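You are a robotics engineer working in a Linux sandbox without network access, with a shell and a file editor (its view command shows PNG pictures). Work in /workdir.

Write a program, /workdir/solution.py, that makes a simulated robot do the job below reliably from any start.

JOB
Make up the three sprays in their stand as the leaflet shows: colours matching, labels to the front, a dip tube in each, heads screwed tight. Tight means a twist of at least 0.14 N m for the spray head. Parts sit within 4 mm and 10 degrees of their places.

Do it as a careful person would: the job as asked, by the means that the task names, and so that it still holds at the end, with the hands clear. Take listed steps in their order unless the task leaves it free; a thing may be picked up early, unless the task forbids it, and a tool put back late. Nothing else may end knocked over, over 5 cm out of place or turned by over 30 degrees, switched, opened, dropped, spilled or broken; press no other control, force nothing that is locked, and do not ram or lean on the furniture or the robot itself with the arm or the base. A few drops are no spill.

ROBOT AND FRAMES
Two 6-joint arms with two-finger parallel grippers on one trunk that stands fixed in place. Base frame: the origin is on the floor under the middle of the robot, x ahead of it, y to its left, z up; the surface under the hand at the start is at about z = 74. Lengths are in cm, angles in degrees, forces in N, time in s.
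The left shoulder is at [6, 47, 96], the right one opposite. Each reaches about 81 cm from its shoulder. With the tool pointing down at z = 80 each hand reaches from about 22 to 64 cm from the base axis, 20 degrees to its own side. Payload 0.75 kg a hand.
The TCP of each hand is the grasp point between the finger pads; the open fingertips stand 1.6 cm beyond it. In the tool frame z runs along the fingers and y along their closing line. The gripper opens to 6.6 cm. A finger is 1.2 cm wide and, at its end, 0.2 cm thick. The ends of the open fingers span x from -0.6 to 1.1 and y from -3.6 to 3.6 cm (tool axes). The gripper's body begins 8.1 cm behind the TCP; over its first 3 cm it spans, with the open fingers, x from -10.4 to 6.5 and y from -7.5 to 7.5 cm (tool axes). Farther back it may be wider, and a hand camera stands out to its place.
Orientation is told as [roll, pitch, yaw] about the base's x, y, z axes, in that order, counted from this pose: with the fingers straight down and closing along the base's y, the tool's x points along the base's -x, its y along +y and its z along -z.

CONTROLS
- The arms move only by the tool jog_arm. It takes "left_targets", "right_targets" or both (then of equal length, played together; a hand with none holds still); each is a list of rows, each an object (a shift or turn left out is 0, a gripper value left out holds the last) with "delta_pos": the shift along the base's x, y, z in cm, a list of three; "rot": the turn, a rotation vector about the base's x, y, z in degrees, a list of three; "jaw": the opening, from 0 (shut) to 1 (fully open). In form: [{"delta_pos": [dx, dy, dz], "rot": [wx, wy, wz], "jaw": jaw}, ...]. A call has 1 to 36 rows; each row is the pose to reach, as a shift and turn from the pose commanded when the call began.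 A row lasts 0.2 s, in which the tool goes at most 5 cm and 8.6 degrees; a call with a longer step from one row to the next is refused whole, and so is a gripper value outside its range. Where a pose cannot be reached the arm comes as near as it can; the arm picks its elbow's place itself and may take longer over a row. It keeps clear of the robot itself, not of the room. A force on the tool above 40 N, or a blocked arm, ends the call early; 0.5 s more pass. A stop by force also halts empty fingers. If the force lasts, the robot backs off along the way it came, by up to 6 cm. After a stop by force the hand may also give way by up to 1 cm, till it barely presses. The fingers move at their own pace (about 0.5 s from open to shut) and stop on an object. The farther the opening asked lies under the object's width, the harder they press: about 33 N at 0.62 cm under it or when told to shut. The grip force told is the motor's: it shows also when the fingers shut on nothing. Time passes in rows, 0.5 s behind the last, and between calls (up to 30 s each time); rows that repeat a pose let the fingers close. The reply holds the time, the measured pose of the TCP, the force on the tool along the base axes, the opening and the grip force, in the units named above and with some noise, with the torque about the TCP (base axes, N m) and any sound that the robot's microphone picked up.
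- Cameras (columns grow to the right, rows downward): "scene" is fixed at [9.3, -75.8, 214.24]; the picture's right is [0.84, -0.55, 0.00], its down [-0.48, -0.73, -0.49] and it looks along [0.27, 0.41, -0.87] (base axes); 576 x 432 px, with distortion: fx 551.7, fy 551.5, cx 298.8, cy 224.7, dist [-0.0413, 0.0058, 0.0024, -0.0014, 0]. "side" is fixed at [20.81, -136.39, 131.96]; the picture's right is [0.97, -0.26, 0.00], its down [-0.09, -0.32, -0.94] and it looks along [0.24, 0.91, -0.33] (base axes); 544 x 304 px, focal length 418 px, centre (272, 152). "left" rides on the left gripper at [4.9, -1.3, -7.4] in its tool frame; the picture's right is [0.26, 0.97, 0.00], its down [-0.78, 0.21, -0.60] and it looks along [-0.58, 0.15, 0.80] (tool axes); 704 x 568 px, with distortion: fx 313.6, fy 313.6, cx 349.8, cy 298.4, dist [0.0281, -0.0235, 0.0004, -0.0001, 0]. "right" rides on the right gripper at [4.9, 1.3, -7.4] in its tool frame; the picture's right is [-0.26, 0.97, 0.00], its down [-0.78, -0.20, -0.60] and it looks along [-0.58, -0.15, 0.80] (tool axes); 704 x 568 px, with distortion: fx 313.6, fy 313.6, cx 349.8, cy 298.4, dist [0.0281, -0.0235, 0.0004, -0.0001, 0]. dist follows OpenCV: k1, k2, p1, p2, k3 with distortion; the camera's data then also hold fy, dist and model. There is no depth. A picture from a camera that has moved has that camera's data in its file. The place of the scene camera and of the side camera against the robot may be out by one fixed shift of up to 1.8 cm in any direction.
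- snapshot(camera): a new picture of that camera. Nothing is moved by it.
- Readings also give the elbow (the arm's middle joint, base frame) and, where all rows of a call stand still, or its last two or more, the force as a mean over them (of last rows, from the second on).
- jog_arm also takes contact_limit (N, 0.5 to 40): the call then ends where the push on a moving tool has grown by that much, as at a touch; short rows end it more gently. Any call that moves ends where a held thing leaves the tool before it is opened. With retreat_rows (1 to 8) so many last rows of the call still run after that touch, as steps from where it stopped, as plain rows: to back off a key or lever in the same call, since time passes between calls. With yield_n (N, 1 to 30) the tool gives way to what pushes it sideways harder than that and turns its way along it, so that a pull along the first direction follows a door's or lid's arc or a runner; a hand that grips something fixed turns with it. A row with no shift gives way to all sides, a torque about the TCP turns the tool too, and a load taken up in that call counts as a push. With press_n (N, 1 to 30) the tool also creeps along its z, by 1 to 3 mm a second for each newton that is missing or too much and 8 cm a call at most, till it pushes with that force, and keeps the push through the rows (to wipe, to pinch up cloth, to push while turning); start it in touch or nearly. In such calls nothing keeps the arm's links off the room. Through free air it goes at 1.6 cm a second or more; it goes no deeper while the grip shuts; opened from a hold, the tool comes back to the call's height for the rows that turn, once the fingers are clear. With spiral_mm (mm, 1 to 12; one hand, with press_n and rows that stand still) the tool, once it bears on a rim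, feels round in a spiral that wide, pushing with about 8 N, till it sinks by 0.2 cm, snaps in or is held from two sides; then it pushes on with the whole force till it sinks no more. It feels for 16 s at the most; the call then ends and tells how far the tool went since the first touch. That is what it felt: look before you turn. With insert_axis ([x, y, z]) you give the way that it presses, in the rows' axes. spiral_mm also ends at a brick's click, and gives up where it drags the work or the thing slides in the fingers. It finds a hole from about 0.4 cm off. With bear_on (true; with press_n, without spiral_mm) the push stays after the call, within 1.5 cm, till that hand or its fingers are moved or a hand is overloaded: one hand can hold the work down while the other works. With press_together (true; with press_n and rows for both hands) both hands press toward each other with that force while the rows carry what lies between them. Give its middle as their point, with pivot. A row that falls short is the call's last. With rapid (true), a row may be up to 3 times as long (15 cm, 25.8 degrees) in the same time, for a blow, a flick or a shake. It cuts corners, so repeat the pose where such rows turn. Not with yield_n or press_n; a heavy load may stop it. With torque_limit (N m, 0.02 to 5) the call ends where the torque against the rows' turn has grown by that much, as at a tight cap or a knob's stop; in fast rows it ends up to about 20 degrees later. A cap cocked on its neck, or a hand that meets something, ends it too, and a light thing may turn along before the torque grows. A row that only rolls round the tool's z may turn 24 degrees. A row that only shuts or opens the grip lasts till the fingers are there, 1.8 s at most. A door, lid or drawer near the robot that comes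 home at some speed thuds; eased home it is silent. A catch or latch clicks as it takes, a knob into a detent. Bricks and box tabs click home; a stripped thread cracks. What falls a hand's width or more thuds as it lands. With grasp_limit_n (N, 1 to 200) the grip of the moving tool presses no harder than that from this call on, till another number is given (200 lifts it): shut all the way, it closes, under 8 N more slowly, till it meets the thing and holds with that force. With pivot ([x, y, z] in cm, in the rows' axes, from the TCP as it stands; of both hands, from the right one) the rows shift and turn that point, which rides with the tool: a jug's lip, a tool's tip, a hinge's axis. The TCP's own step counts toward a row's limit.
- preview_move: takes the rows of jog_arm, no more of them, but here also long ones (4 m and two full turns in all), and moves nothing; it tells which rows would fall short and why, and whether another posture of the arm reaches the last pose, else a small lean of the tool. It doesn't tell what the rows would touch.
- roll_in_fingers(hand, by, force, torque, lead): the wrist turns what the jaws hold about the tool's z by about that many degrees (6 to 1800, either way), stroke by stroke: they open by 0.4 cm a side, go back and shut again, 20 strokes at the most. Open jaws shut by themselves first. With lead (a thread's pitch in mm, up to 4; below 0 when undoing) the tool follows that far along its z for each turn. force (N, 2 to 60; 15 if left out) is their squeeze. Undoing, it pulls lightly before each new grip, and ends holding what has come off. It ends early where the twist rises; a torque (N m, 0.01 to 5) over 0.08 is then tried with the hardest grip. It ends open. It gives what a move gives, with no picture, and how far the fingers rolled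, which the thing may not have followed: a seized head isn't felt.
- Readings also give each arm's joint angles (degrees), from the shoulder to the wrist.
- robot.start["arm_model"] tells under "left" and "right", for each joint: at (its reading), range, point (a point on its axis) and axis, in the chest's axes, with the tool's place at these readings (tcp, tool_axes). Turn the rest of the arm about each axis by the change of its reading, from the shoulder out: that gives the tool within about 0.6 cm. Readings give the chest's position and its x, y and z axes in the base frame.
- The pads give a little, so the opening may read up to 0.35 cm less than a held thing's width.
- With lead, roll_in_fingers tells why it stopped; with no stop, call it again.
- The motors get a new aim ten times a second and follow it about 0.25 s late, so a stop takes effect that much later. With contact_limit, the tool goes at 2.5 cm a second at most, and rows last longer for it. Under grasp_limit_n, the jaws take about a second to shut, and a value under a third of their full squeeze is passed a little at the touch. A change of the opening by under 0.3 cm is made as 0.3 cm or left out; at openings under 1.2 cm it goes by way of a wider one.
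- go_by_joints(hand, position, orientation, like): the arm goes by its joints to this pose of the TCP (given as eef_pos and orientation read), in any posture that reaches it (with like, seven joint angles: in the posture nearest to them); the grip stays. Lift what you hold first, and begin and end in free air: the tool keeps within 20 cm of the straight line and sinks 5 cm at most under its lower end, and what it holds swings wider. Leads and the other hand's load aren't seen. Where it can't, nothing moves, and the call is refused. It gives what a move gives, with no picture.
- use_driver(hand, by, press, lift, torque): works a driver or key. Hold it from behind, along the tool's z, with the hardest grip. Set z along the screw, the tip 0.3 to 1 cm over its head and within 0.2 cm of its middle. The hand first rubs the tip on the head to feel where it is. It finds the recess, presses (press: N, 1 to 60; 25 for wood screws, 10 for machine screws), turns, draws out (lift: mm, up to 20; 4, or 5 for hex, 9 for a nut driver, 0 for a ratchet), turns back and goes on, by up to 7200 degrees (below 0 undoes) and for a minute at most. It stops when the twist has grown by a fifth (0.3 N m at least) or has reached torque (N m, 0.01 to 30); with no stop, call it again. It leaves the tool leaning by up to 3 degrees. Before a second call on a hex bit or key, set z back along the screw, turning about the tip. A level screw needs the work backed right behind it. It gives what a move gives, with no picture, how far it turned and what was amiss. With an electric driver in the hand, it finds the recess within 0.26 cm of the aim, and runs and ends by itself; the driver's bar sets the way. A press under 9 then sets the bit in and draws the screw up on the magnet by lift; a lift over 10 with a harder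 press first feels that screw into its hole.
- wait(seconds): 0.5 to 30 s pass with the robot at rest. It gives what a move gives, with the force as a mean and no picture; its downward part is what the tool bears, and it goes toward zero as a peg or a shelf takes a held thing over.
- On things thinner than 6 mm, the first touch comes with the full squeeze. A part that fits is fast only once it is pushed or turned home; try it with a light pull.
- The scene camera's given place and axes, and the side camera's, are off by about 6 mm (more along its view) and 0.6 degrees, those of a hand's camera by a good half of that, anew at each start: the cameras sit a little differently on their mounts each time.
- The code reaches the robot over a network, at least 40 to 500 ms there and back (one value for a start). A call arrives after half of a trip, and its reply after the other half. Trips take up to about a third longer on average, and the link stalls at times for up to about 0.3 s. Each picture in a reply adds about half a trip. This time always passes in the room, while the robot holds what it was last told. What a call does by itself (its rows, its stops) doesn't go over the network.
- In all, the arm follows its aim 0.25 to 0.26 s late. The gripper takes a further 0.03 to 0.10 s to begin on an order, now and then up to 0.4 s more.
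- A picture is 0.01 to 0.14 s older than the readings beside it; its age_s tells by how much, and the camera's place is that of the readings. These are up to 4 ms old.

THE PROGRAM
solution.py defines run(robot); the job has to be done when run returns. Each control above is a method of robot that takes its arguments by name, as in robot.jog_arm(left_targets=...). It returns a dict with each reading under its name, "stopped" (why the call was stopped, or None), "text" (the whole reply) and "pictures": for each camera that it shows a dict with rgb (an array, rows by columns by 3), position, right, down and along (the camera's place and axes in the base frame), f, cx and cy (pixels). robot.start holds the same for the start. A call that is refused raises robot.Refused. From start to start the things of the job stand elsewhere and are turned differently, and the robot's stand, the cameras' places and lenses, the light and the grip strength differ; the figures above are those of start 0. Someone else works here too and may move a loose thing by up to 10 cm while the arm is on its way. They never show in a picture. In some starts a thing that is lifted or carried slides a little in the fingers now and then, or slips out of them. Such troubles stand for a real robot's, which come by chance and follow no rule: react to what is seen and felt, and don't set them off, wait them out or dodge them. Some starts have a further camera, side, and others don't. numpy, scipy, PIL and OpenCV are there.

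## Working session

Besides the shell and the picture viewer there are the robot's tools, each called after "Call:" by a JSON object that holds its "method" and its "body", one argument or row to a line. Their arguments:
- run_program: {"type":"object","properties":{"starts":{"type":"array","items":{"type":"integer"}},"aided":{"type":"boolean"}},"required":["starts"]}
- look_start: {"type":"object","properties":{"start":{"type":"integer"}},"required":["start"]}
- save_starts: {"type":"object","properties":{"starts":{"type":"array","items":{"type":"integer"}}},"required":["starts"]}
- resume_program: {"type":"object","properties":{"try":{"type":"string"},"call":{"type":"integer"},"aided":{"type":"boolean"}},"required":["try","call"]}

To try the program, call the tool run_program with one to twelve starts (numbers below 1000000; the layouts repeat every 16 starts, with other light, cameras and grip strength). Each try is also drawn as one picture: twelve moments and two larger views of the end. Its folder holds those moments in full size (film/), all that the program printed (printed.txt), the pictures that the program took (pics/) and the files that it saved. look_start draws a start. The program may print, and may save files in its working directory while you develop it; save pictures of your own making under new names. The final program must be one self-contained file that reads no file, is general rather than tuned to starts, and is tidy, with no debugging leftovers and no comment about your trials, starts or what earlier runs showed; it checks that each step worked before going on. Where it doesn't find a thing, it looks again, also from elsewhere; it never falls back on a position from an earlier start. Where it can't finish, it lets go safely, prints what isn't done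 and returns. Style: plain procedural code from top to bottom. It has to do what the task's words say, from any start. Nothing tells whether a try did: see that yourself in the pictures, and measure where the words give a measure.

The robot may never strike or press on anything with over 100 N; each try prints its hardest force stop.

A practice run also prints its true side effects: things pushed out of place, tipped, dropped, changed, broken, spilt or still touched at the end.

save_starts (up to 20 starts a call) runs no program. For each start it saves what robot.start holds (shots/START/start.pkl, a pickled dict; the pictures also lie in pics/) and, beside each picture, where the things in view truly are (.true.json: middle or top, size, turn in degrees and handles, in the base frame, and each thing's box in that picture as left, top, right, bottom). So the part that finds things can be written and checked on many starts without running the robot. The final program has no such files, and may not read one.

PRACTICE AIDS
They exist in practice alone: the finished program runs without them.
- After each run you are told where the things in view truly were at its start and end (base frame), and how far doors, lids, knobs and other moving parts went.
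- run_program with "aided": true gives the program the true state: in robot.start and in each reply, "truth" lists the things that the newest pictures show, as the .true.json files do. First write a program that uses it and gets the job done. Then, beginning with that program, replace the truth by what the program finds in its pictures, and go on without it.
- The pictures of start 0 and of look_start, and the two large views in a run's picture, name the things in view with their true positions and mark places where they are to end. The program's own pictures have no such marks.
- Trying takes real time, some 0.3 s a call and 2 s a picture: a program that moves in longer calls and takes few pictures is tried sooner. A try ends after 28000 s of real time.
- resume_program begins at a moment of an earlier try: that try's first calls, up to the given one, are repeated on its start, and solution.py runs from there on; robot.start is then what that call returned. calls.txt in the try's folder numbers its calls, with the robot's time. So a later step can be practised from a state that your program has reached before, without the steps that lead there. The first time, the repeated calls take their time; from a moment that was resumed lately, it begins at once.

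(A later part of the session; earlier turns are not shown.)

```bash
cd /workdir && cat src/p6_look.py src/p6s_survey.py
```

```text
# ---------------------------------------------------------------- looking

FIT_FLOOR = np.diag([0.2, 0.2, 0.2, 0.03, 0.03, 0.05]) ** 2


def in_socket(name):
    return nodes[name]["kind"] == "tube" and not nodes[name]["parent"] and lean(world(name)[:3, 2]) < 10


def track(view, name, reach=36):
    """Fit a thing or a hand in a view and correct the model by it. Returns the fit, or None if it is out of sight."""
    parts = finger_shape(finger_gap(name)) if name in HANDS else nodes[name]["parts"][:-1 if in_socket(name) else None]
    sense = relative_sensitivity(name, view["camera"])
    prior = sense @ state["cov"] @ sense.T + FIT_FLOOR
    result = fit(view, parts, inv(world(view["camera"])) @ world(name), prior, screens(view, [name]), reach)
    if result:
        result["sound"] = result["share"] > 0.55 and result["surprise"] < 6
        if result["sound"]:
            correct(sense, prior, result["step"], result["cov"])
            if nodes[name].get("kind") in ("stand", "bottle"):
                nodes[name]["front"] += front_vote(view, name)
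    return result


def unsettle(name, frame, doubt):
    """Allow for a thing to have moved, by a doubt that is given in the axes of frame."""
    spread = adjoint(inv(world(name)) @ frame) * doubt
    state["cov"][nodes[name]["slot"], nodes[name]["slot"]] += spread @ spread.T


def middle(name):
    return apply(world(name), nodes[name]["skin"][0].mean(0))


def loosen(name, angle, distance):
    """Allow for a thing to have turned and slid in the ways that its place lets it."""
    parent = nodes[name]["parent"]
    if parent in HANDS:
        unsettle(name, world(parent), (angle / 3, angle, angle / 2, distance, distance / 2, distance))
    elif parent:
        add_doubt(name, (0.3, 0.3, angle * (1.5 if nodes[name]["kind"] == "head" else 0.3), 0.05, 0.05, 0.05))
    else:
        unsettle(name, shift(*middle(name)), (angle / 30, angle / 30, angle, distance, distance, 0.01))


def follow_up(view, name):
    """Track a thing; if it is not where it was expected, search a little farther."""
    result = track(view, name)
    if result and not result["sound"]:
        memory = remember()
        loosen(name, 10, 1)
        wider = track(view, name)
        if wider and wider["sound"] and wider["good"] > 25 and wider["share"] > max(0.7, result["share"] + 0.2):
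            return wider
        recall(memory)
    return result


def colours_at(view, name, points):
    """The colours at points of a thing, in its own axes; NaN where they are out of sight."""
    points = apply(world(name), points)
    pixels, shown = locate(view, points)
    points = apply(inv(world(view["camera"])), points)
    for piece, pose, polygon in screens(view, [name]):
        shown &= (depth_inside(polygon, pixels) < -3) | (entry_depth(piece, pose, points / points[:, 2:]) > points[:, 2])
    return np.where(shown[:, None], sample(view["image"], pixels), np.nan)


def front_vote(view, name):
    """Above 0 if the view shows that the front of a bottle or of the stand faces -y, below 0 if it faces +y."""
    eye = apply(inv(world(name)), world(view["camera"])[:3, 3]) - (0, 0, 4)
    side, weight = np.sign(eye[1]), ramp(abs(eye[1]) / norm(eye), 0.25, 0.5) * ramp(norm(eye), 90, 40)
    if name == "stand":
        colours = colours_at(view, name, box(np.add.outer((-PITCH, 0, PITCH), (-1.5, 0, 1.5)).ravel(), [2.55 * side], [2.65]))
        votes = np.max([likeness(colour, colours) for colour in COLOURS], 0) - 0.4
    else:
        # The front label has a dark band where the back one is white, and is white where the back one has its bar code.
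        shades = colours_at(view, name, box(np.linspace(-1.2, 1.2, 9), [1.87 * side], (4.3, 4.7, 7.9, 8.3))).min(1).reshape(9, 2, 2).mean(2)
        votes = np.clip(np.log((shades[:, 0] + 10) / (shades[:, 1] + 10)) - 0.15, -0.6, 0.6)
    return -side * weight * np.nansum(votes) / 4


def flip(name):
    """Take a thing to stand the other way round."""
    mix = np.eye(len(state["cov"]))
    mix[nodes[name]["slot"], nodes[name]["slot"]] = adjoint(turn(2, 180))
    state["cov"] = mix @ state["cov"] @ mix.T
    nodes[name].update(pose=nodes[name]["pose"] @ turn(2, 180), front=-nodes[name]["front"])


def photograph(hand):
    take_reading(state["robot"].wait(seconds=0.5))
    view = make_view(hand, state["robot"].snapshot(camera=hand)["pictures"][hand])
    if finger_gap(hand) > 6 and nodes[hand].get("sightings", 0) < 3:
        result = track(view, hand)
        nodes[hand]["sightings"] = nodes[hand].get("sightings", 0) + bool(result and result["sound"])
    return view


def look(hand):
    """Take a picture with a hand's camera and correct the model by all that it shows. Returns the fits."""
    view = photograph(hand)
    return {name: follow_up(view, name) for kind in KINDS for name in things(kind)}


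def seen(fits, name):
    return bool(fits[name] and fits[name]["sound"])


def missed(fits, name):
    return bool(fits[name] and not fits[name]["sound"] and fits[name]["missed"] > 15)


def viewpoints(hand, point, bearings, slopes, ignore):
    """Tool poses from which the hand's camera has a clear sight of a point, and the cost of each."""
    bearing, slope, roll = np.repeat(box(bearings, slopes, range(0, 360, 30)), 3, 0).T
    distance = np.resize((21, 28, 36), len(roll))
    cameras = shift(*point) @ turn(2, bearing) @ turn(1, 90 + slope) @ turn(2, roll)
    cameras[:, :3, 3] -= cameras[:, :3, 2] * distance[:, None]
    tools = cameras @ turn(0, -15) @ inv(nodes[hand + " camera"]["pose"])
    postures = posture(hand, tools)
    good = leeway(postures) > 4
    if held(hand) or not good.any():
        return tools, np.full(len(tools), np.inf)
    tools, postures, eyes = tools[good], postures[good], cameras[good, None, :3, 3]
    free = clearance(hand, postures, hand_balls(OPEN))
    sight = room(point + (eyes - point) * np.linspace(0.15, 1, 12)[:, None], 0, [*ignore, TABLE])
    costs = 3 * ramp(free, 6, 2) + 6 * ramp(sight, 2.5, 0) + distance[good] / 5 + norm((postures - joints(hand)) * JOINT_SWEEP, axis=1) / 50
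    return tools, np.where(free > 2, costs, np.inf)


def go_and_see(hands, point, bearings, slopes, ignore):
    """Take the hand that suits best to a viewpoint. Returns that hand, or None if there is no viewpoint."""
    options = []
    for hand in hands:
        tools, costs = viewpoints(hand, point, bearings, slopes, ignore)
        options += [(costs[k], hand, tools[k]) for k in np.argsort(costs)[:3] if np.isfinite(costs[k])]
    for _, hand, tool in sorted(options, key=lambda option: option[0]):
        postures = route(hand, posture(hand, tool))
        if postures and not jog(hand, postures, gap=OPEN):
            return hand
    return None


# ---------------------------------------------------------------- finding things

SURVEY = {"left": ((40, 44, 109, -90), (28, 36, 107, -20), (34, 26, 109, -65), (33, 15, 109, 0)),
          "right": ((34, -55, 104, 90), (27, -42, 106, 10), (30, -28, 108, 35), (34, -15, 109, 20))}
# The ways in which a thing can rest, over the table top, and how far its tilt and height may differ from them.
RESTS = {"stand": [(EYE, 0.1, 0.03)],
         "bottle": [(shift(z=0.7), 0.7, 0.4), (shift(z=2) @ turn(0, 90), 3, 0.3), (shift(z=3) @ turn(1, 90), 3, 0.3)],
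         "head": [(shift(z=2.2), 0.7, 0.15), (shift(z=0.3), 1, 0.4)] + [(shift(z=1.8) @ turn(0, side), 5, 0.4) for side in (95, -95)],
         "tube": [(shift(z=0.8), 1, 0.1), (shift(z=0.4) @ turn(0, 86), 3, 0.4)]}


def add_thing(name, kind, colour=None):
    parts = shape_of(kind, colour)
    paint = colour or ("grey" if kind == "stand" else "white")
    add_node(name, None, EYE, np.ones(6), kind=kind, colour=colour, paint=paint, parts=parts, balls=shape_balls(parts),
             skin=shape_skin(parts, paint), found=False, front=0, turned=0.0, way=1, tight=False, undone=False)


def filled(view, polygons, margin):
    mask = np.zeros(view["image"].shape[:2], np.uint8)
    for polygon in polygons:
        cv2.fillConvexPoly(mask, np.int32(np.clip(polygon, -20000, 20000)), 1)
    return cv2.dilate(mask, np.ones((2 * margin + 1,) * 2, np.uint8)) > 0


def evidence(view, paint):
    """For each pixel, from 1 where it shows a thing of this paint that is not yet known, to -1 where it shows the table."""
    like, bare, others = likeness(paint, view["image"]), likeness("table or wood", view["image"]), screens(view)
    if paint == "white":
        like = np.clip(like - 2 * ramp(cv2.blur(like, (61, 61)), 0.15, 0.4), 0, 1)
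    if paint == "grey":
        top = cv2.findNonZero(cv2.erode(np.uint8(bare > 0.5), np.ones((9, 9), np.uint8)))
        like = like * filled(view, [] if top is None else [cv2.convexHull(top)], 4)
    out = like - (1 - like) * (0.25 + 0.75 * bare)
    out[filled(view, [polygon for _, _, polygon in others], 4) & (out < 0)] = 0
    out[filled(view, [polygon for piece, _, polygon in others if paint in (piece["paint"], "white", "grey")], 4)] = 0
    return np.pad(cv2.GaussianBlur(out, (0, 0), 1.5)[1:-1, 1:-1], 1)


def coverage(view, votes, skin, poses):
    """The sum of the votes under a shape, for each of its poses."""
    poses = (inv(world(view["camera"])) @ poses).astype(np.float32)
    points = poses[:, :3, :3] @ np.float32(skin[0].T) + poses[:, :3, 3:]
    depth = np.maximum(points[:, 2], 3)
    areas = np.maximum(-(poses[:, :3, :3] @ np.float32(skin[1].T) * points).sum(1), 0) / depth ** 3
    columns, rows = (np.clip(points[:, k] / depth * view["lens"][k, k] + view["lens"][k, 2] + 0.5, 0, votes.shape[1 - k] - 1).astype(int)
                     for k in (0, 1))
    return (votes[rows, columns] * areas).sum(1) * view["lens"][0, 0] ** 2


def search(view, votes, skin, rest):
    """The place and turn on the table at which a resting shape collects the most votes, or None."""
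    chance, camera, count = state["chance"], world(view["camera"]), 1500
    rows, columns = np.nonzero(votes > 0.5)
    if len(rows) < 25:
        return None
    rest = shift(*-apply(rest, skin[0].mean(0))[:2], TABLE) @ rest
    pixels = chance.choice(np.c_[columns, rows, np.ones(len(rows))], count)
    rays = pixels @ inv(view["lens"]).T @ camera[:3, :3].T
    yaws, anchors = chance.uniform(0, 360, count), apply(rest, chance.choice(skin[0], count))
    hits = camera[:3, 3] + rays * (anchors[:, 2:] - camera[2, 3]) / np.minimum(rays[:, 2:], -0.01)
    guesses = np.c_[(hits - (turn(2, yaws)[:, :3, :3] @ anchors[:, :, None])[:, :, 0])[:, :2], yaws]
    for spread in (1.2, 0.7, 0.4, 0.2, 0):
        guesses = guesses[(abs(guesses[:, :2] - (41, -10)) < (22, 66)).all(1)]
        if not len(guesses):
            return None
        poses = turn(2, guesses[:, 2]) @ rest
        poses[:, :2, 3] += guesses[:, :2]
        scores = coverage(view, votes, skin, poses)
        guesses = np.repeat(guesses[np.argsort(-scores)[:15]], 20, 0)
        guesses += chance.normal(size=guesses.shape) * spread * (1, 1, 15) * (np.arange(len(guesses)) % 20 > 0)[:, None]
    return poses[scores.argmax()] if scores.max() > 20 else None


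def support(name, views, reach=36):
    """Track a thing through views. Returns by how many its outline points found outnumber those missed."""
    balance = 0
    for view in views:
        take_reading(view["reading"])
        result = track(view, name, reach)
        if result:
            balance += result["good"] * (result["surprise"] < 6) - result["missed"]
    return balance


def seats(name):
    """The places that a thing is made for and that are free, as the parent and the pose in it."""
    kind, colour = nodes[name]["kind"], nodes[name]["colour"]
    if kind == "bottle" and "stand" in things():
        return [("stand", shift((COLOURS.index(colour) - 1) * PITCH, 0, POCKET_FLOOR))]
    standing = [bottle for bottle in things("bottle") if nodes[bottle]["parent"] == "stand"]
    if kind == "tube":
        return [(bottle, TUBE_SEAT) for bottle in standing if family(bottle) == [bottle]]
    return [(bottle, shift(z=HEAD_LOOSE)) for bottle in standing if kind == "head" and nodes[bottle]["colour"] == colour]


def find(name, views):
    """Search views for a thing, and keep the guess that all of them bear out best."""
    nodes[name].update(found=False, front=0)
    before, guesses, best = remember(), [], (25, None)
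    for view in views:
        take_reading(view["reading"])
        votes, memory = evidence(view, nodes[name]["paint"]), remember()
        for rest, tilt, height in RESTS[nodes[name]["kind"]]:
            pose = search(view, votes, nodes[name]["skin"], rest)
            if pose is not None:
                reset_node(name, None, pose, np.zeros(6))
                unsettle(name, shift(*middle(name)), (tilt, tilt, 15, 3, 3, height))
                nodes[name]["found"] = True
                guesses.append((support(name, [view], 9), view, remember()))
                recall(memory)
    guesses = sorted((guess for guess in guesses if guess[0] > 0), key=lambda guess: -guess[0])[:5]
    for parent, pose in seats(name):
        for yaw in range(0, 360, 30) if nodes[name]["kind"] == "head" else [0]:
            reset_node(name, parent, pose @ turn(2, yaw), (1, 1, 10, 0.15, 0.15, 0.3 if nodes[name]["kind"] == "head" else 0.05))
            nodes[name]["found"] = True
            guesses.append((0, {"hand": "right"}, remember()))
    for balance, first, memory in guesses:
        recall(memory)
        balance += support(name, sorted((view for view in views if view is not first), key=lambda view: view["hand"] != first["hand"]))
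        balance *= 1.5 if nodes[name]["parent"] else 1
        if balance > best[0]:
            best = balance, remember()
    recall(best[1] or before)


def chart(views):
    """Map where the table is bare, and how high boards and the leaflet stand on it."""
    bare, low, white = np.zeros((3, len(CELLS)), bool)
    for view in views:
        take_reading(view["reading"])
        pixels, shown = locate(view, CELLS)
        image, hidden = cv2.blur(view["image"], (3, 3)), filled(view, [polygon for _, _, polygon in screens(view)], 2)
        shown[shown] = ~hidden[tuple(np.int32(pixels[shown, ::-1].T))]
        for cells, paint in ((bare, "table"), (low, "table or wood"), (white, "white")):
            cells[shown] |= likeness(paint, sample(image, pixels[shown])) > 0.8
    bare, low, white = (cells.reshape(CHART_SIZE) for cells in (bare, low, white))
    bare, low = ndimage.binary_opening(bare, np.ones((2, 2))), ndimage.binary_opening(low, np.ones((3, 3)))
    within = (CELLS[:, 0] > 45).reshape(CHART_SIZE) & (low.sum(0) > 8)
    leaflet = ndimage.binary_opening(ndimage.binary_closing(white & within, np.ones((5, 5))) & ~low, np.ones((4, 4)))
    heights = ndimage.maximum_filter(np.minimum(2.2 * np.cumsum(leaflet, 0), 28), 3)
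    for board in patches(ndimage.binary_opening(low & ~bare, np.ones((2, 2)))):
        heights = np.maximum(heights, 0.8 * board)
    free = next(patches(bare), bare) & (heights == 0)
    state.update(heights=heights, free=ndimage.distance_transform_edt(np.pad(free, 1))[1:-1, 1:-1] - 0.5)


def patches(cells):
    """The large connected patches of cells, the largest first, each filled out to its convex hull."""
    labels = ndimage.label(cells)[0]
    sizes = np.bincount(labels.ravel())[1:]
    for label in np.argsort(-sizes)[:(sizes > 25).sum()] + 1:
        hull = cv2.convexHull(cv2.findNonZero(np.uint8(labels == label)))
        yield cv2.fillConvexPoly(np.zeros(CHART_SIZE, np.uint8), hull, 1) > 0


def take_stock(views):
    """Find the things that are not known, or that the views show to be no longer where they were."""
    reading, names = state["reading"], [name for kind in KINDS for name in nodes if nodes[name].get("kind") == kind]
    for name in names:
        if name in things() and nodes[name]["parent"] not in HANDS:
            memory = remember()
            loosen(name, 2, 0.3)
            if support(name, views) < (-30 if nodes[name]["parent"] else -5):
                recall(memory)
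                nodes[name]["found"] = False
    for name in names:
        if not nodes[name]["found"]:
            find(name, views)
            if nodes[name]["front"] < 0:
                flip(name)
    chart(views)
    take_reading(reading)


def survey():
    """Look over the table with both hands; from somewhat other places each time."""
    views = []
    for hand in HANDS:
        park(OTHER[hand])
        for place in SURVEY[hand]:
            *place, yaw = place + state["chance"].uniform(-1, 1, 4) * (3, 5, 1, 20) * ramp(state["surveys"], 0, 3)
            pose = shift(*place) @ turn(2, yaw) @ DOWN
            q = posture(hand, pose)
            if leeway(q) > 0 and clearance(hand, q, np.vstack([hand_balls(OPEN)] + carried(hand))) > 1.5 and route(hand, q):
                travel(hand, pose)
                views.append(photograph(hand))
    state["surveys"] += 1
    take_stock(views)
```

```bash
cd /workdir && cat src/p7_handle.py
```

```text
# ---------------------------------------------------------------- picking and placing

TILTS = np.array([0, 8, -8, 15, -15, 22, -22, 30, -30, 45, -45, 60, -60, 75, -75, 90, -90, 105, -105])
BEARINGS = np.arange(0, 360, 15)
SIDES = turn(2, BEARINGS)
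APPROACH = shift(z=-4.0)
LAST_RESORT = 40.0
# The holds on things: the height on the thing, how far beyond the TCP that lies, the thing's width there, the opening
# to come with, how near the hand has to get, the squeeze, and from which sides and at which tilts the hand may come.
ALONG, ACROSS = BEARINGS[:, None] % 180 == 0, BEARINGS[:, None] % 180 == 90
HOLDS = {"stand": dict(height=3.1, depth=0.6, width=4.9, gap=OPEN, near=0.28, force=200, fits=ALONG & (abs(TILTS) <= 45)),
         "bottle": dict(height=13.25, depth=0.7, width=2.58, gap=OPEN, near=0.28, force=25, fits=abs(TILTS) <= 90),
         "body": dict(height=6.3, depth=0.3, width=5.88, gap=OPEN, near=0.2, force=15, fits=ACROSS & (abs(TILTS) >= 75)),
         "tube": dict(height=14 + abs(TILTS) / 500, depth=1.25, width=1.18, gap=OPEN, near=0.18, force=18, fits=abs(TILTS) <= 60),
         "head": dict(height=5.0, depth=0.6, width=2.3, gap=OPEN, near=0.28, force=200, fits=ALONG),
         "collar": dict(height=1.3, depth=0.7, width=3.44, gap=4.9, near=0.2, force=25, fits=ACROSS & (abs(TILTS) >= 60))}
# How high a thing has to rise to come clear of its seat, and of where it stands at first.
SEAT_DEPTH = {"bottle": POCKET_TOP - POCKET_FLOOR, "tube": TUBE_FLANGE, "head": BOTTLE_HEIGHT + 0.2 - HEAD_LOOSE}
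FIRST_RISE = {"bottle": 4.5, "tube": 7.0, "head": 4.5}


def is_lying(name):
    return lean(world(name)[:3, 2]) > 45


def hold_on(name):
    """The hold that a thing is in, or else the one that suits it; a head that lies on its side is taken by its collar."""
    node = nodes[name]
    if node["parent"] in HANDS:
        return node["hold"]
    return "collar" if node["kind"] == "head" and is_lying(name) else node["kind"]


def grips(hold):
    """The tool poses of a hold in the thing's axes, by side and tilt; tilted above 0, the camera is on top."""
    tilted = turn(1, TILTS)
    tilted[:, 2, 3] = HOLDS[hold]["height"]
    return SIDES[:, None] @ tilted @ DOWN @ shift(0 if hold == "head" else -0.25, 0, -HOLDS[hold]["depth"])


def rise(name, parent):
    kind = nodes[name]["kind"]
    return SEAT_DEPTH[kind] + 1.6 if parent else FIRST_RISE[kind]


def effort(hand, tools, lift, ignore):
    """What it costs to reach each tool pose, to draw back from it and to lift from it; inf where that can't be done."""
    postures = posture(hand, np.array([tools, tools @ APPROACH, shift(z=lift) @ tools]))
    spare = leeway(postures).min(0)
    costs = np.where(spare > 1, 3 * ramp(spare, 14, 0) ** 2, np.inf)
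    good = np.isfinite(costs)
    if good.any():
        free = clearance(hand, postures[:2, good].reshape(-1, 6), hand_balls(OPEN), ignore, alone=True).reshape(2, -1).min(0)
        costs[good] += np.where(free > -0.8, 3 * ramp(free, 1.5, -0.2) ** 2 + (free < -0.2) * LAST_RESORT * (1 - free), np.inf)
    return costs


def nearest_grip(name):
    """The side and the tilt of the grip that a held thing is in."""
    likenesses = np.trace((nodes[name]["pose"] @ grips(nodes[name]["hold"]))[..., :3, :3], axis1=-2, axis2=-1)
    return np.unravel_index(likenesses.argmax(), likenesses.shape)


def grip_costs(name, hold, parent, pose):
    """The cost of each grip of a hold, by hand, side and tilt, on a thing at a pose in a parent."""
    tools, ignore = world(parent) @ pose @ grips(hold), family(name) + lineage(parent)[:1]
    if nodes[name]["parent"] in HANDS:
        tools = tools @ inv(nodes[name]["pose"] @ grips(hold)[nearest_grip(name)])
    return np.array([effort(hand, tools, rise(name, parent), ignore) for hand in HANDS]) + (TILTS / 30) ** 2


def draw_back(hand):
    """Draw an open hand back along its fingers; it leans toward its shoulder where the arm is too short for that."""
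    away, tip = turn(2, heading(world(hand)[:3, 3] - SHOULDER[hand])), shift(*world(hand)[:3, 3])
    poses = tip @ away @ turn(1, np.array([0, -4, -8, -12, 4, 8])) @ inv(tip @ away) @ world(hand) @ APPROACH
    if slide(hand, poses[np.minimum(leeway(posture(hand, poses)), 0).argmax()]):
        raise Trouble("the %s hand met something" % hand)


def is_holding(hand, name):
    return -0.55 < finger_gap(hand) - HOLDS[nodes[name]["hold"]]["width"] < 0.45


def aim(hand, target, within, names, cameras):
    """Look and move until the tool is at target(), which the pictures keep correcting. The named things have to be in them."""
    for _ in range(4):
        if held(hand):
            add_doubt(held(hand), (0.3, 0.3, 0.3, 0.04, 0.04, 0.04))
        fits = [look(camera) for camera in cameras]
        for name in names:
            if not any(seen(fit, name) for fit in fits):
                raise Trouble("the %s is not where it was" % name)
        if is_at(hand, target(), within):
            break
        settle(hand, target(), within * 0.7)
    return fits


def grasp(hand, name, hold, grip):
    nodes[name]["hold"] = hold
    width, gap, near, force = (HOLDS[hold][key] for key in ("width", "gap", "near", "force"))
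    park(OTHER[hand])
    travel(hand, world(name) @ grip @ APPROACH, gap)
    if not nodes[name]["parent"] and not in_socket(name):
        loosen(name, 0.5, 0.1)
    for second_try in (False, True):
        aim(hand, lambda: world(name) @ grip @ APPROACH, np.clip((gap - width) / 4, near, 0.7), [name], [hand])
        settle(hand, world(name) @ grip, 0.7 * near)
        if second_try or not missed(aim(hand, lambda: world(name) @ grip, near, [], [hand])[0], name) or name == "stand":
            break
        draw_back(hand)
    set_fingers(hand, 0, force)
    if not is_holding(hand, name):
        note("gap", finger_gap(hand), difference(world(name) @ grip, world(hand)))
        raise Trouble("the fingers did not close on the " + name)


def pick(hand, name, hold, grip):
    grasp(hand, name, hold, grip)
    lift = rise(name, nodes[name]["parent"])
    reparent(name, hand)
    nodes[name].update(turned=0.0, way=1, tight=False)
    loosen(name, 1.5, 0.15)
    if slide(hand, shift(z=lift) @ world(hand), 1.5) or not is_holding(hand, name):
        raise Trouble("the %s did not come up with the hand" % name)
    look(hand)


def release(hand, name, parent):
    relax(hand)
    set_fingers(hand, HOLDS[hold_on(name)]["gap"])
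    reparent(name, parent)
    add_doubt(name, (1, 1, 2, 0.15, 0.15, 0.15))
    draw_back(hand)


def misplacement(name, parent, pose):
    return difference(world(parent) @ pose, world(name))


def lower(hand, name, parent, pose):
    """Bring a held thing over its place, aim by both hands' cameras and set it down there, still holding it."""
    kind, depth = nodes[name]["kind"], SEAT_DEPTH[nodes[name]["kind"]] if parent else 0
    near = 0.3 if kind == "tube" else 0.16

    def over(height):
        return lambda: shift(z=height) @ world(parent) @ pose @ inv(nodes[name]["pose"])

    def height_left():
        return (world(hand) - over(0)())[2, 3]

    def sinks_to(height):
        return height < 0 or not slide(hand, over(height)(), 1, touch=True) and height_left() < height + 0.7

    park(OTHER[hand])
    travel(hand, over(depth + 1.6)())
    fits, cameras = look(hand), [hand]
    if parent and missed(fits, "stand") and not seen(fits, parent):
        raise Trouble("the stand is not where it was")
    if go_and_see([OTHER[hand]], apply(world(parent) @ pose, (0, 0, depth + 2)), BEARINGS, (10, 20, 30), family(name) + family(parent or name)):
        cameras.insert(0, OTHER[hand])
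    for _ in range(3):
        loosen(name, 3, 0.3)
        aim(hand, over(depth + 1.6), 0.5, [name] + lineage(parent)[:1], cameras)
        if parent:
            settle(hand, over(depth + 0.6)(), 0.7 * near)
            aim(hand, over(depth + 0.6), near, [], cameras)
        if sinks_to(depth - 1.3) and sinks_to(0.3):
            slide(hand, over(-0.7 if kind == "bottle" else -0.3)(), 1, touch=True)
            loosen(name, 1, 0.15)
            for camera in cameras:
                look(camera)
            note("lowered", name, misplacement(name, parent, pose))
            if height_left() < (0.45 if parent else 0.7) and is_holding(hand, name):
                return
        note("RETRY", name, height_left(), finger_gap(hand))
        if not is_holding(hand, name):
            raise Trouble("the %s slipped from the fingers" % name)
        slide(hand, shift(z=depth + 1.6 - height_left()) @ world(hand), 1.5)
    raise Trouble("the %s did not go into its seat" % name)


def place(hand, name, parent, pose):
    lower(hand, name, parent, pose)
    if nodes[name]["kind"] == "head" and parent and lean(-world(hand)[:3, 2]) < 4:
        return twist(hand, name)
    release(hand, name, parent)
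    unsettle(name, shift(*middle(name)), (2, 2, 0, 0.3, 0.3, 0.3))
    doubt = np.array([(0.5, 0.5, 30), (0.2, 0.2, 0.05) if parent else (5, 5, 0.05)])
    constrain(name, parent, pose, (doubt @ abs(pose[:3, :3])).ravel())
    fits = look(hand)
    note("placed", name, misplacement(name, parent, pose))
    if missed(fits, name):
        raise Trouble("the %s did not stay in its place" % name)


def has_room(name, points, margin):
    """For each set of points, whether they are over the bare table and away from all other things."""
    return (state["free"][cells_at(points)].min(-1) > margin - 2) & (room(points, 0, family(name) + [TABLE]) > margin)


def free_spots(name):
    """Places where a thing can stand on the table with room round it, as parent and pose."""
    spots = box(range(24, 56, 4), range(-46, 44, 4), [TABLE])
    return [(None, shift(*spot)) for spot in spots[has_room(name, spots[:, None] + box([0], [0], (2, 7, 12)), 6.5)]]


def first_costs(name, hold):
    """The cost of each grip of a hold on a thing where it is now; of a held thing, only the grip that it is in."""
    node = nodes[name]
    if node["parent"] not in HANDS:
        costs = grip_costs(name, hold, node["parent"], node["pose"]) + np.where(HOLDS[hold]["fits"], 0, np.inf)
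        return costs + state["chance"].uniform(0, min(state["surveys"] - 1, 3), costs.shape)
    costs = np.full((2, len(SIDES), len(TILTS)), np.inf)
    costs[HANDS.index(node["parent"])][nearest_grip(name)] = 0 if hold == node["hold"] else np.inf
    return costs


def last_costs(name, hold, parent, pose):
    """The cost of each grip for setting a thing into its seat, where the hand's camera should see past it."""
    costs = grip_costs(name, hold, parent, pose) + (TILTS / 20) ** 2 + np.where((TILTS < -15) | (TILTS > 22), 4, 0)
    return costs + (hold == "head") * 3 * (TILTS != 0)


def by_turn(first, second):
    """The sums of grip costs at two places, for each turn by SIDES that the thing is given at the second."""
    return np.array([first + np.roll(second, -k, 1) for k in range(len(SIDES))])


def best_leg(name, hold, options, keep_off=()):
    """The cheapest of options (costs by turn, parent, pose) as a leg: cost, hand, hold, grip, parent and pose."""
    costs, parent, pose = min(options, key=lambda option: option[0].min(), default=(np.full((1, 1, 1, 1), np.inf), None, EYE))
    turned, hand, side, tilt = np.unravel_index(costs.argmin(), costs.shape)
    legs = [(costs.min(), HANDS[hand], hold, grips(hold)[side, tilt], parent, pose @ SIDES[turned])]
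    if nodes[name]["kind"] == "bottle" and abs(world(name)[2, 1]) > 0.8:
        legs.append(plan_lay(name, keep_off))
    return min(legs, key=lambda leg: leg[0])


def plan_lay(name, keep_off):
    """The best leg that takes a lying bottle by its body and lays it where its neck is easier to grip."""
    first = first_costs(name, "body")
    hand, side, tilt = np.unravel_index(first.argmin(), first.shape)
    places, grip = box(range(30, 56, 4), range(-40, 41, 4), range(0, 360, 30)), grips("body")[side, tilt]
    poses = turn(2, places[:, 2]) @ shift(z=TABLE + 1.89) @ turn(0, 90 * np.sign(world(name)[2, 1])) @ shift(z=-7)
    poses[:, :2, 3] += places[:, :2]
    spines = poses[:, None, :3, 3] + poses[:, None, :3, 2] * np.linspace(0, 15, 6)[:, None]
    poses = poses[has_room(name, spines, 5.5) & (abs(flat(spines)[..., None] - keep_off) > 5).all((1, 2))]
    necks = poses[:, None] @ grips("bottle")[ACROSS & np.isin(TILTS, (45, 60))]
    onward = np.min([effort(other, necks, FIRST_RISE["bottle"], [name]) for other in HANDS], (0, 2), initial=np.inf)
    costs = effort(HANDS[hand], poses @ grip, 4, [name]) + onward + abs(flat(poses[:, :3, 3] - world(name)[:3, 3])) / 15
    if not len(costs):
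        return np.inf, HANDS[hand], "body", grip, None, EYE
    return first.min() + costs.min() + 10, HANDS[hand], "body", grip, None, poses[costs.argmin()]


def plan_carry(name, parent, pose):
    """The best next leg of a thing's way to its seat: straight there, or to a stop where it can be gripped anew."""
    hold = "bottle" if nodes[name]["kind"] == "bottle" else hold_on(name)
    first, last = first_costs(name, hold), last_costs(name, hold, parent, pose)
    options = [(by_turn(first, last)[:None if hold == "tube" else 1], parent, pose)]
    if options[0][0].min() > 7 and np.isfinite(first.min()):
        last = last.min(1, keepdims=True) if hold == "tube" else last + np.where(HOLDS[hold]["fits"], 0, np.inf)
        stops = [seat for seat in seats(name) if seat[0] != parent] if hold == "tube" else free_spots(name)
        for stop, at_stop in [(parent, pose)] if hold == "collar" else stops:
            spot, between = (world(stop) @ at_stop)[:3, 3], (last_costs if stop else grip_costs)(name, hold, stop, at_stop)
            onward = np.minimum(by_turn(last, between).min((1, 2, 3)), 7 if is_lying(name) else np.inf)
            way = abs(flat(spot - world(name)[:3, 3])) + abs(flat(spot - (world(parent) @ pose)[:3, 3]))
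            options.append((by_turn(first, between) + onward[:, None, None, None] + 4 + way / 30, stop, at_stop))
    return best_leg(name, hold, options)


def plan_aside(name, keep_off):
    """The best leg that puts a thing on the table, well away from some places."""
    hold = "bottle" if nodes[name]["kind"] == "bottle" else hold_on(name)
    first, options = first_costs(name, hold), []
    for _, spot in free_spots(name) if np.isfinite(first.min()) else []:
        apart, way = abs(keep_off - flat(spot[:3, 3])).min(), abs(flat(spot[:3, 3] - middle(name)))
        if apart > 6:
            options.append((by_turn(first, grip_costs(name, hold, None, spot)) + 3 * ramp(apart, 10, 6) + way / 15 + 4, None, spot))
    return best_leg(name, hold, options, keep_off)


def carry(name, leg):
    cost, hand, hold, grip, parent, pose = leg
    note("carry", name, hand, hold, "to", parent, pose[:2, 3], "cost %.1f tilt %.0f" % (cost, lean(-grip[:3, 2]) * np.sign(grip[2, 0] + 1e-9)))
    if not np.isfinite(cost):
        raise Trouble("no hand can bring the %s to its place" % name)
    if held(hand) != name:
        pick(hand, name, hold, grip)
    place(hand, name, parent, pose)


# ---------------------------------------------------------------- screwing

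LAST_TURN = 45.0
# A head ends turned on its bottle as it began, and screwing takes the bottle round by its play in the pocket.
HEAD_START = shift(z=HEAD_LOOSE) @ turn(2, 4)


def wrist_room(hand, postures, way=1):
    """How far the wrist can still turn the way that screws a head down, or with way -1 the other way."""
    return JOINT_HIGH[5] - 8 - way * postures[5] * MIRROR[hand][5]


def stroke(hand, name, angle, pace, torque):
    """Turn a held head clockwise about its own axis, pressing lightly. Returns whether it resists with that torque."""
    axis, before = shift(*world(name)[:3, 3]), wrist_room(hand, joints(hand))
    poses = [shift(z=-0.3 - part * (HEAD_LOOSE - HEAD_TIGHT) / THREAD) @ axis @ turn(2, -part) @ inv(axis) @ world(hand)
             for part in np.linspace(0, angle, 2 + int(abs(angle) / 10))]
    # The first row sets the axis about which the torque is watched.
    stop = follow(hand, np.array(poses), pace, first_rows=[{"rot": [0, 0, -math.copysign(1, angle)]}], torque_limit=torque) or ""
    nodes[name]["turned"] += before - wrist_room(hand, joints(hand))
    note("stroke", name, "%.0f" % nodes[name]["turned"], "z %.2f" % world(name)[2, 3], state["reading"][hand + "_wrist_torque"][2], stop[:60])
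    return "torque" in stop or "blocked" in stop or state["reading"][hand + "_wrist_torque"][2] > torque


def screw_strokes(hand, name):
    """Turn a held head as far as the wrist goes, and slowly over the last of its thread. Returns whether it resists."""
    node, spare = nodes[name], wrist_room(hand, joints(hand))
    if node["way"] < 0:
        stroke(hand, name, -min(wrist_room(hand, joints(hand), -1), node["turned"] + LAST_TURN), 2.0, 1.5)
        return False
    left = THREAD - node["turned"]
    if left > LAST_TURN + 5 and stroke(hand, name, max(min(spare, left - LAST_TURN), 1), 2.0, 0.3):
        return True
    return spare > left + 35 and stroke(hand, name, min(wrist_room(hand, joints(hand)), 2 * LAST_TURN), 0.3, 0.3)


def head_error(name):
    """By how many degrees a head on its bottle is turned from its place."""
    return abs(heading((inv(world("stand")) @ world(name))[:3, 0]))


def twist(hand, name):
    """Screw a held head on, let go of it and see how far it has got. One that jams or ends askew is undone, once."""
    node, bottle = nodes[name], nodes[name]["colour"] + " bottle"
    before = node["turned"]
    try:
        park(OTHER[hand])
        resists = screw_strokes(hand, name)
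    finally:
        release(hand, name, bottle)
    # The wrist runs ahead of a head that resists.
    yaw, height = heading(node["pose"][:3, 0]) + 6 * resists, np.interp(node["turned"], (0, THREAD), (HEAD_LOOSE, HEAD_TIGHT))
    reset_node(name, bottle, shift(z=height) @ turn(2, yaw), (1, 1, 12 if resists else 4, 0.08, 0.08, 0.25))
    add_doubt(bottle, (0.3, 0.3, 3, 0.05, 0.05, 0.01))
    loosen("stand", 0.3, 0.08)
    askew = resists and seen(look(hand), name) and head_error(name) > 9
    node["tight"] = resists and (node["turned"] > THREAD - LAST_TURN or node["pose"][2, 3] < HEAD_TIGHT + 0.1)
    jammed = resists and not node["tight"] and node["turned"] - before < 30 or node["turned"] > 2 * THREAD
    if resists: note("placed", name, misplacement(name, "stand", seats(bottle)[0][1] @ shift(z=HEAD_TIGHT)), node["tight"], askew, jammed)
    if (node["tight"] and askew or jammed) and not node["undone"]:
        node.update(way=-1, undone=True, tight=False, turned=min(node["turned"], THREAD + 20))
    elif jammed:
        raise Trouble("the %s does not screw down" % name)
    if node["way"] < 0 and node["turned"] < 10 - LAST_TURN:
        node.update(way=1, turned=0.0)


def tighten(name):
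    """Take a new hold on a head, from above and with the wrist turned far back, and turn it on."""
    options = [(wrist_room(hand, posture(hand, world(name) @ grip), nodes[name]["way"]) - 200 * (abs(flat(world(hand)[:3, 3] - middle(name))) > 10), hand, grip)
               for hand in HANDS for grip in grips("head")[ALONG & (TILTS == 0)] if leeway(posture(hand, world(name) @ grip @ APPROACH)) > 0]
    if not options:
        raise Trouble("no hand reaches the %s from above" % name)
    _, hand, grip = max(options, key=lambda option: option[0])
    grasp(hand, name, "head", grip)
    reparent(name, hand)
    twist(hand, name)
```

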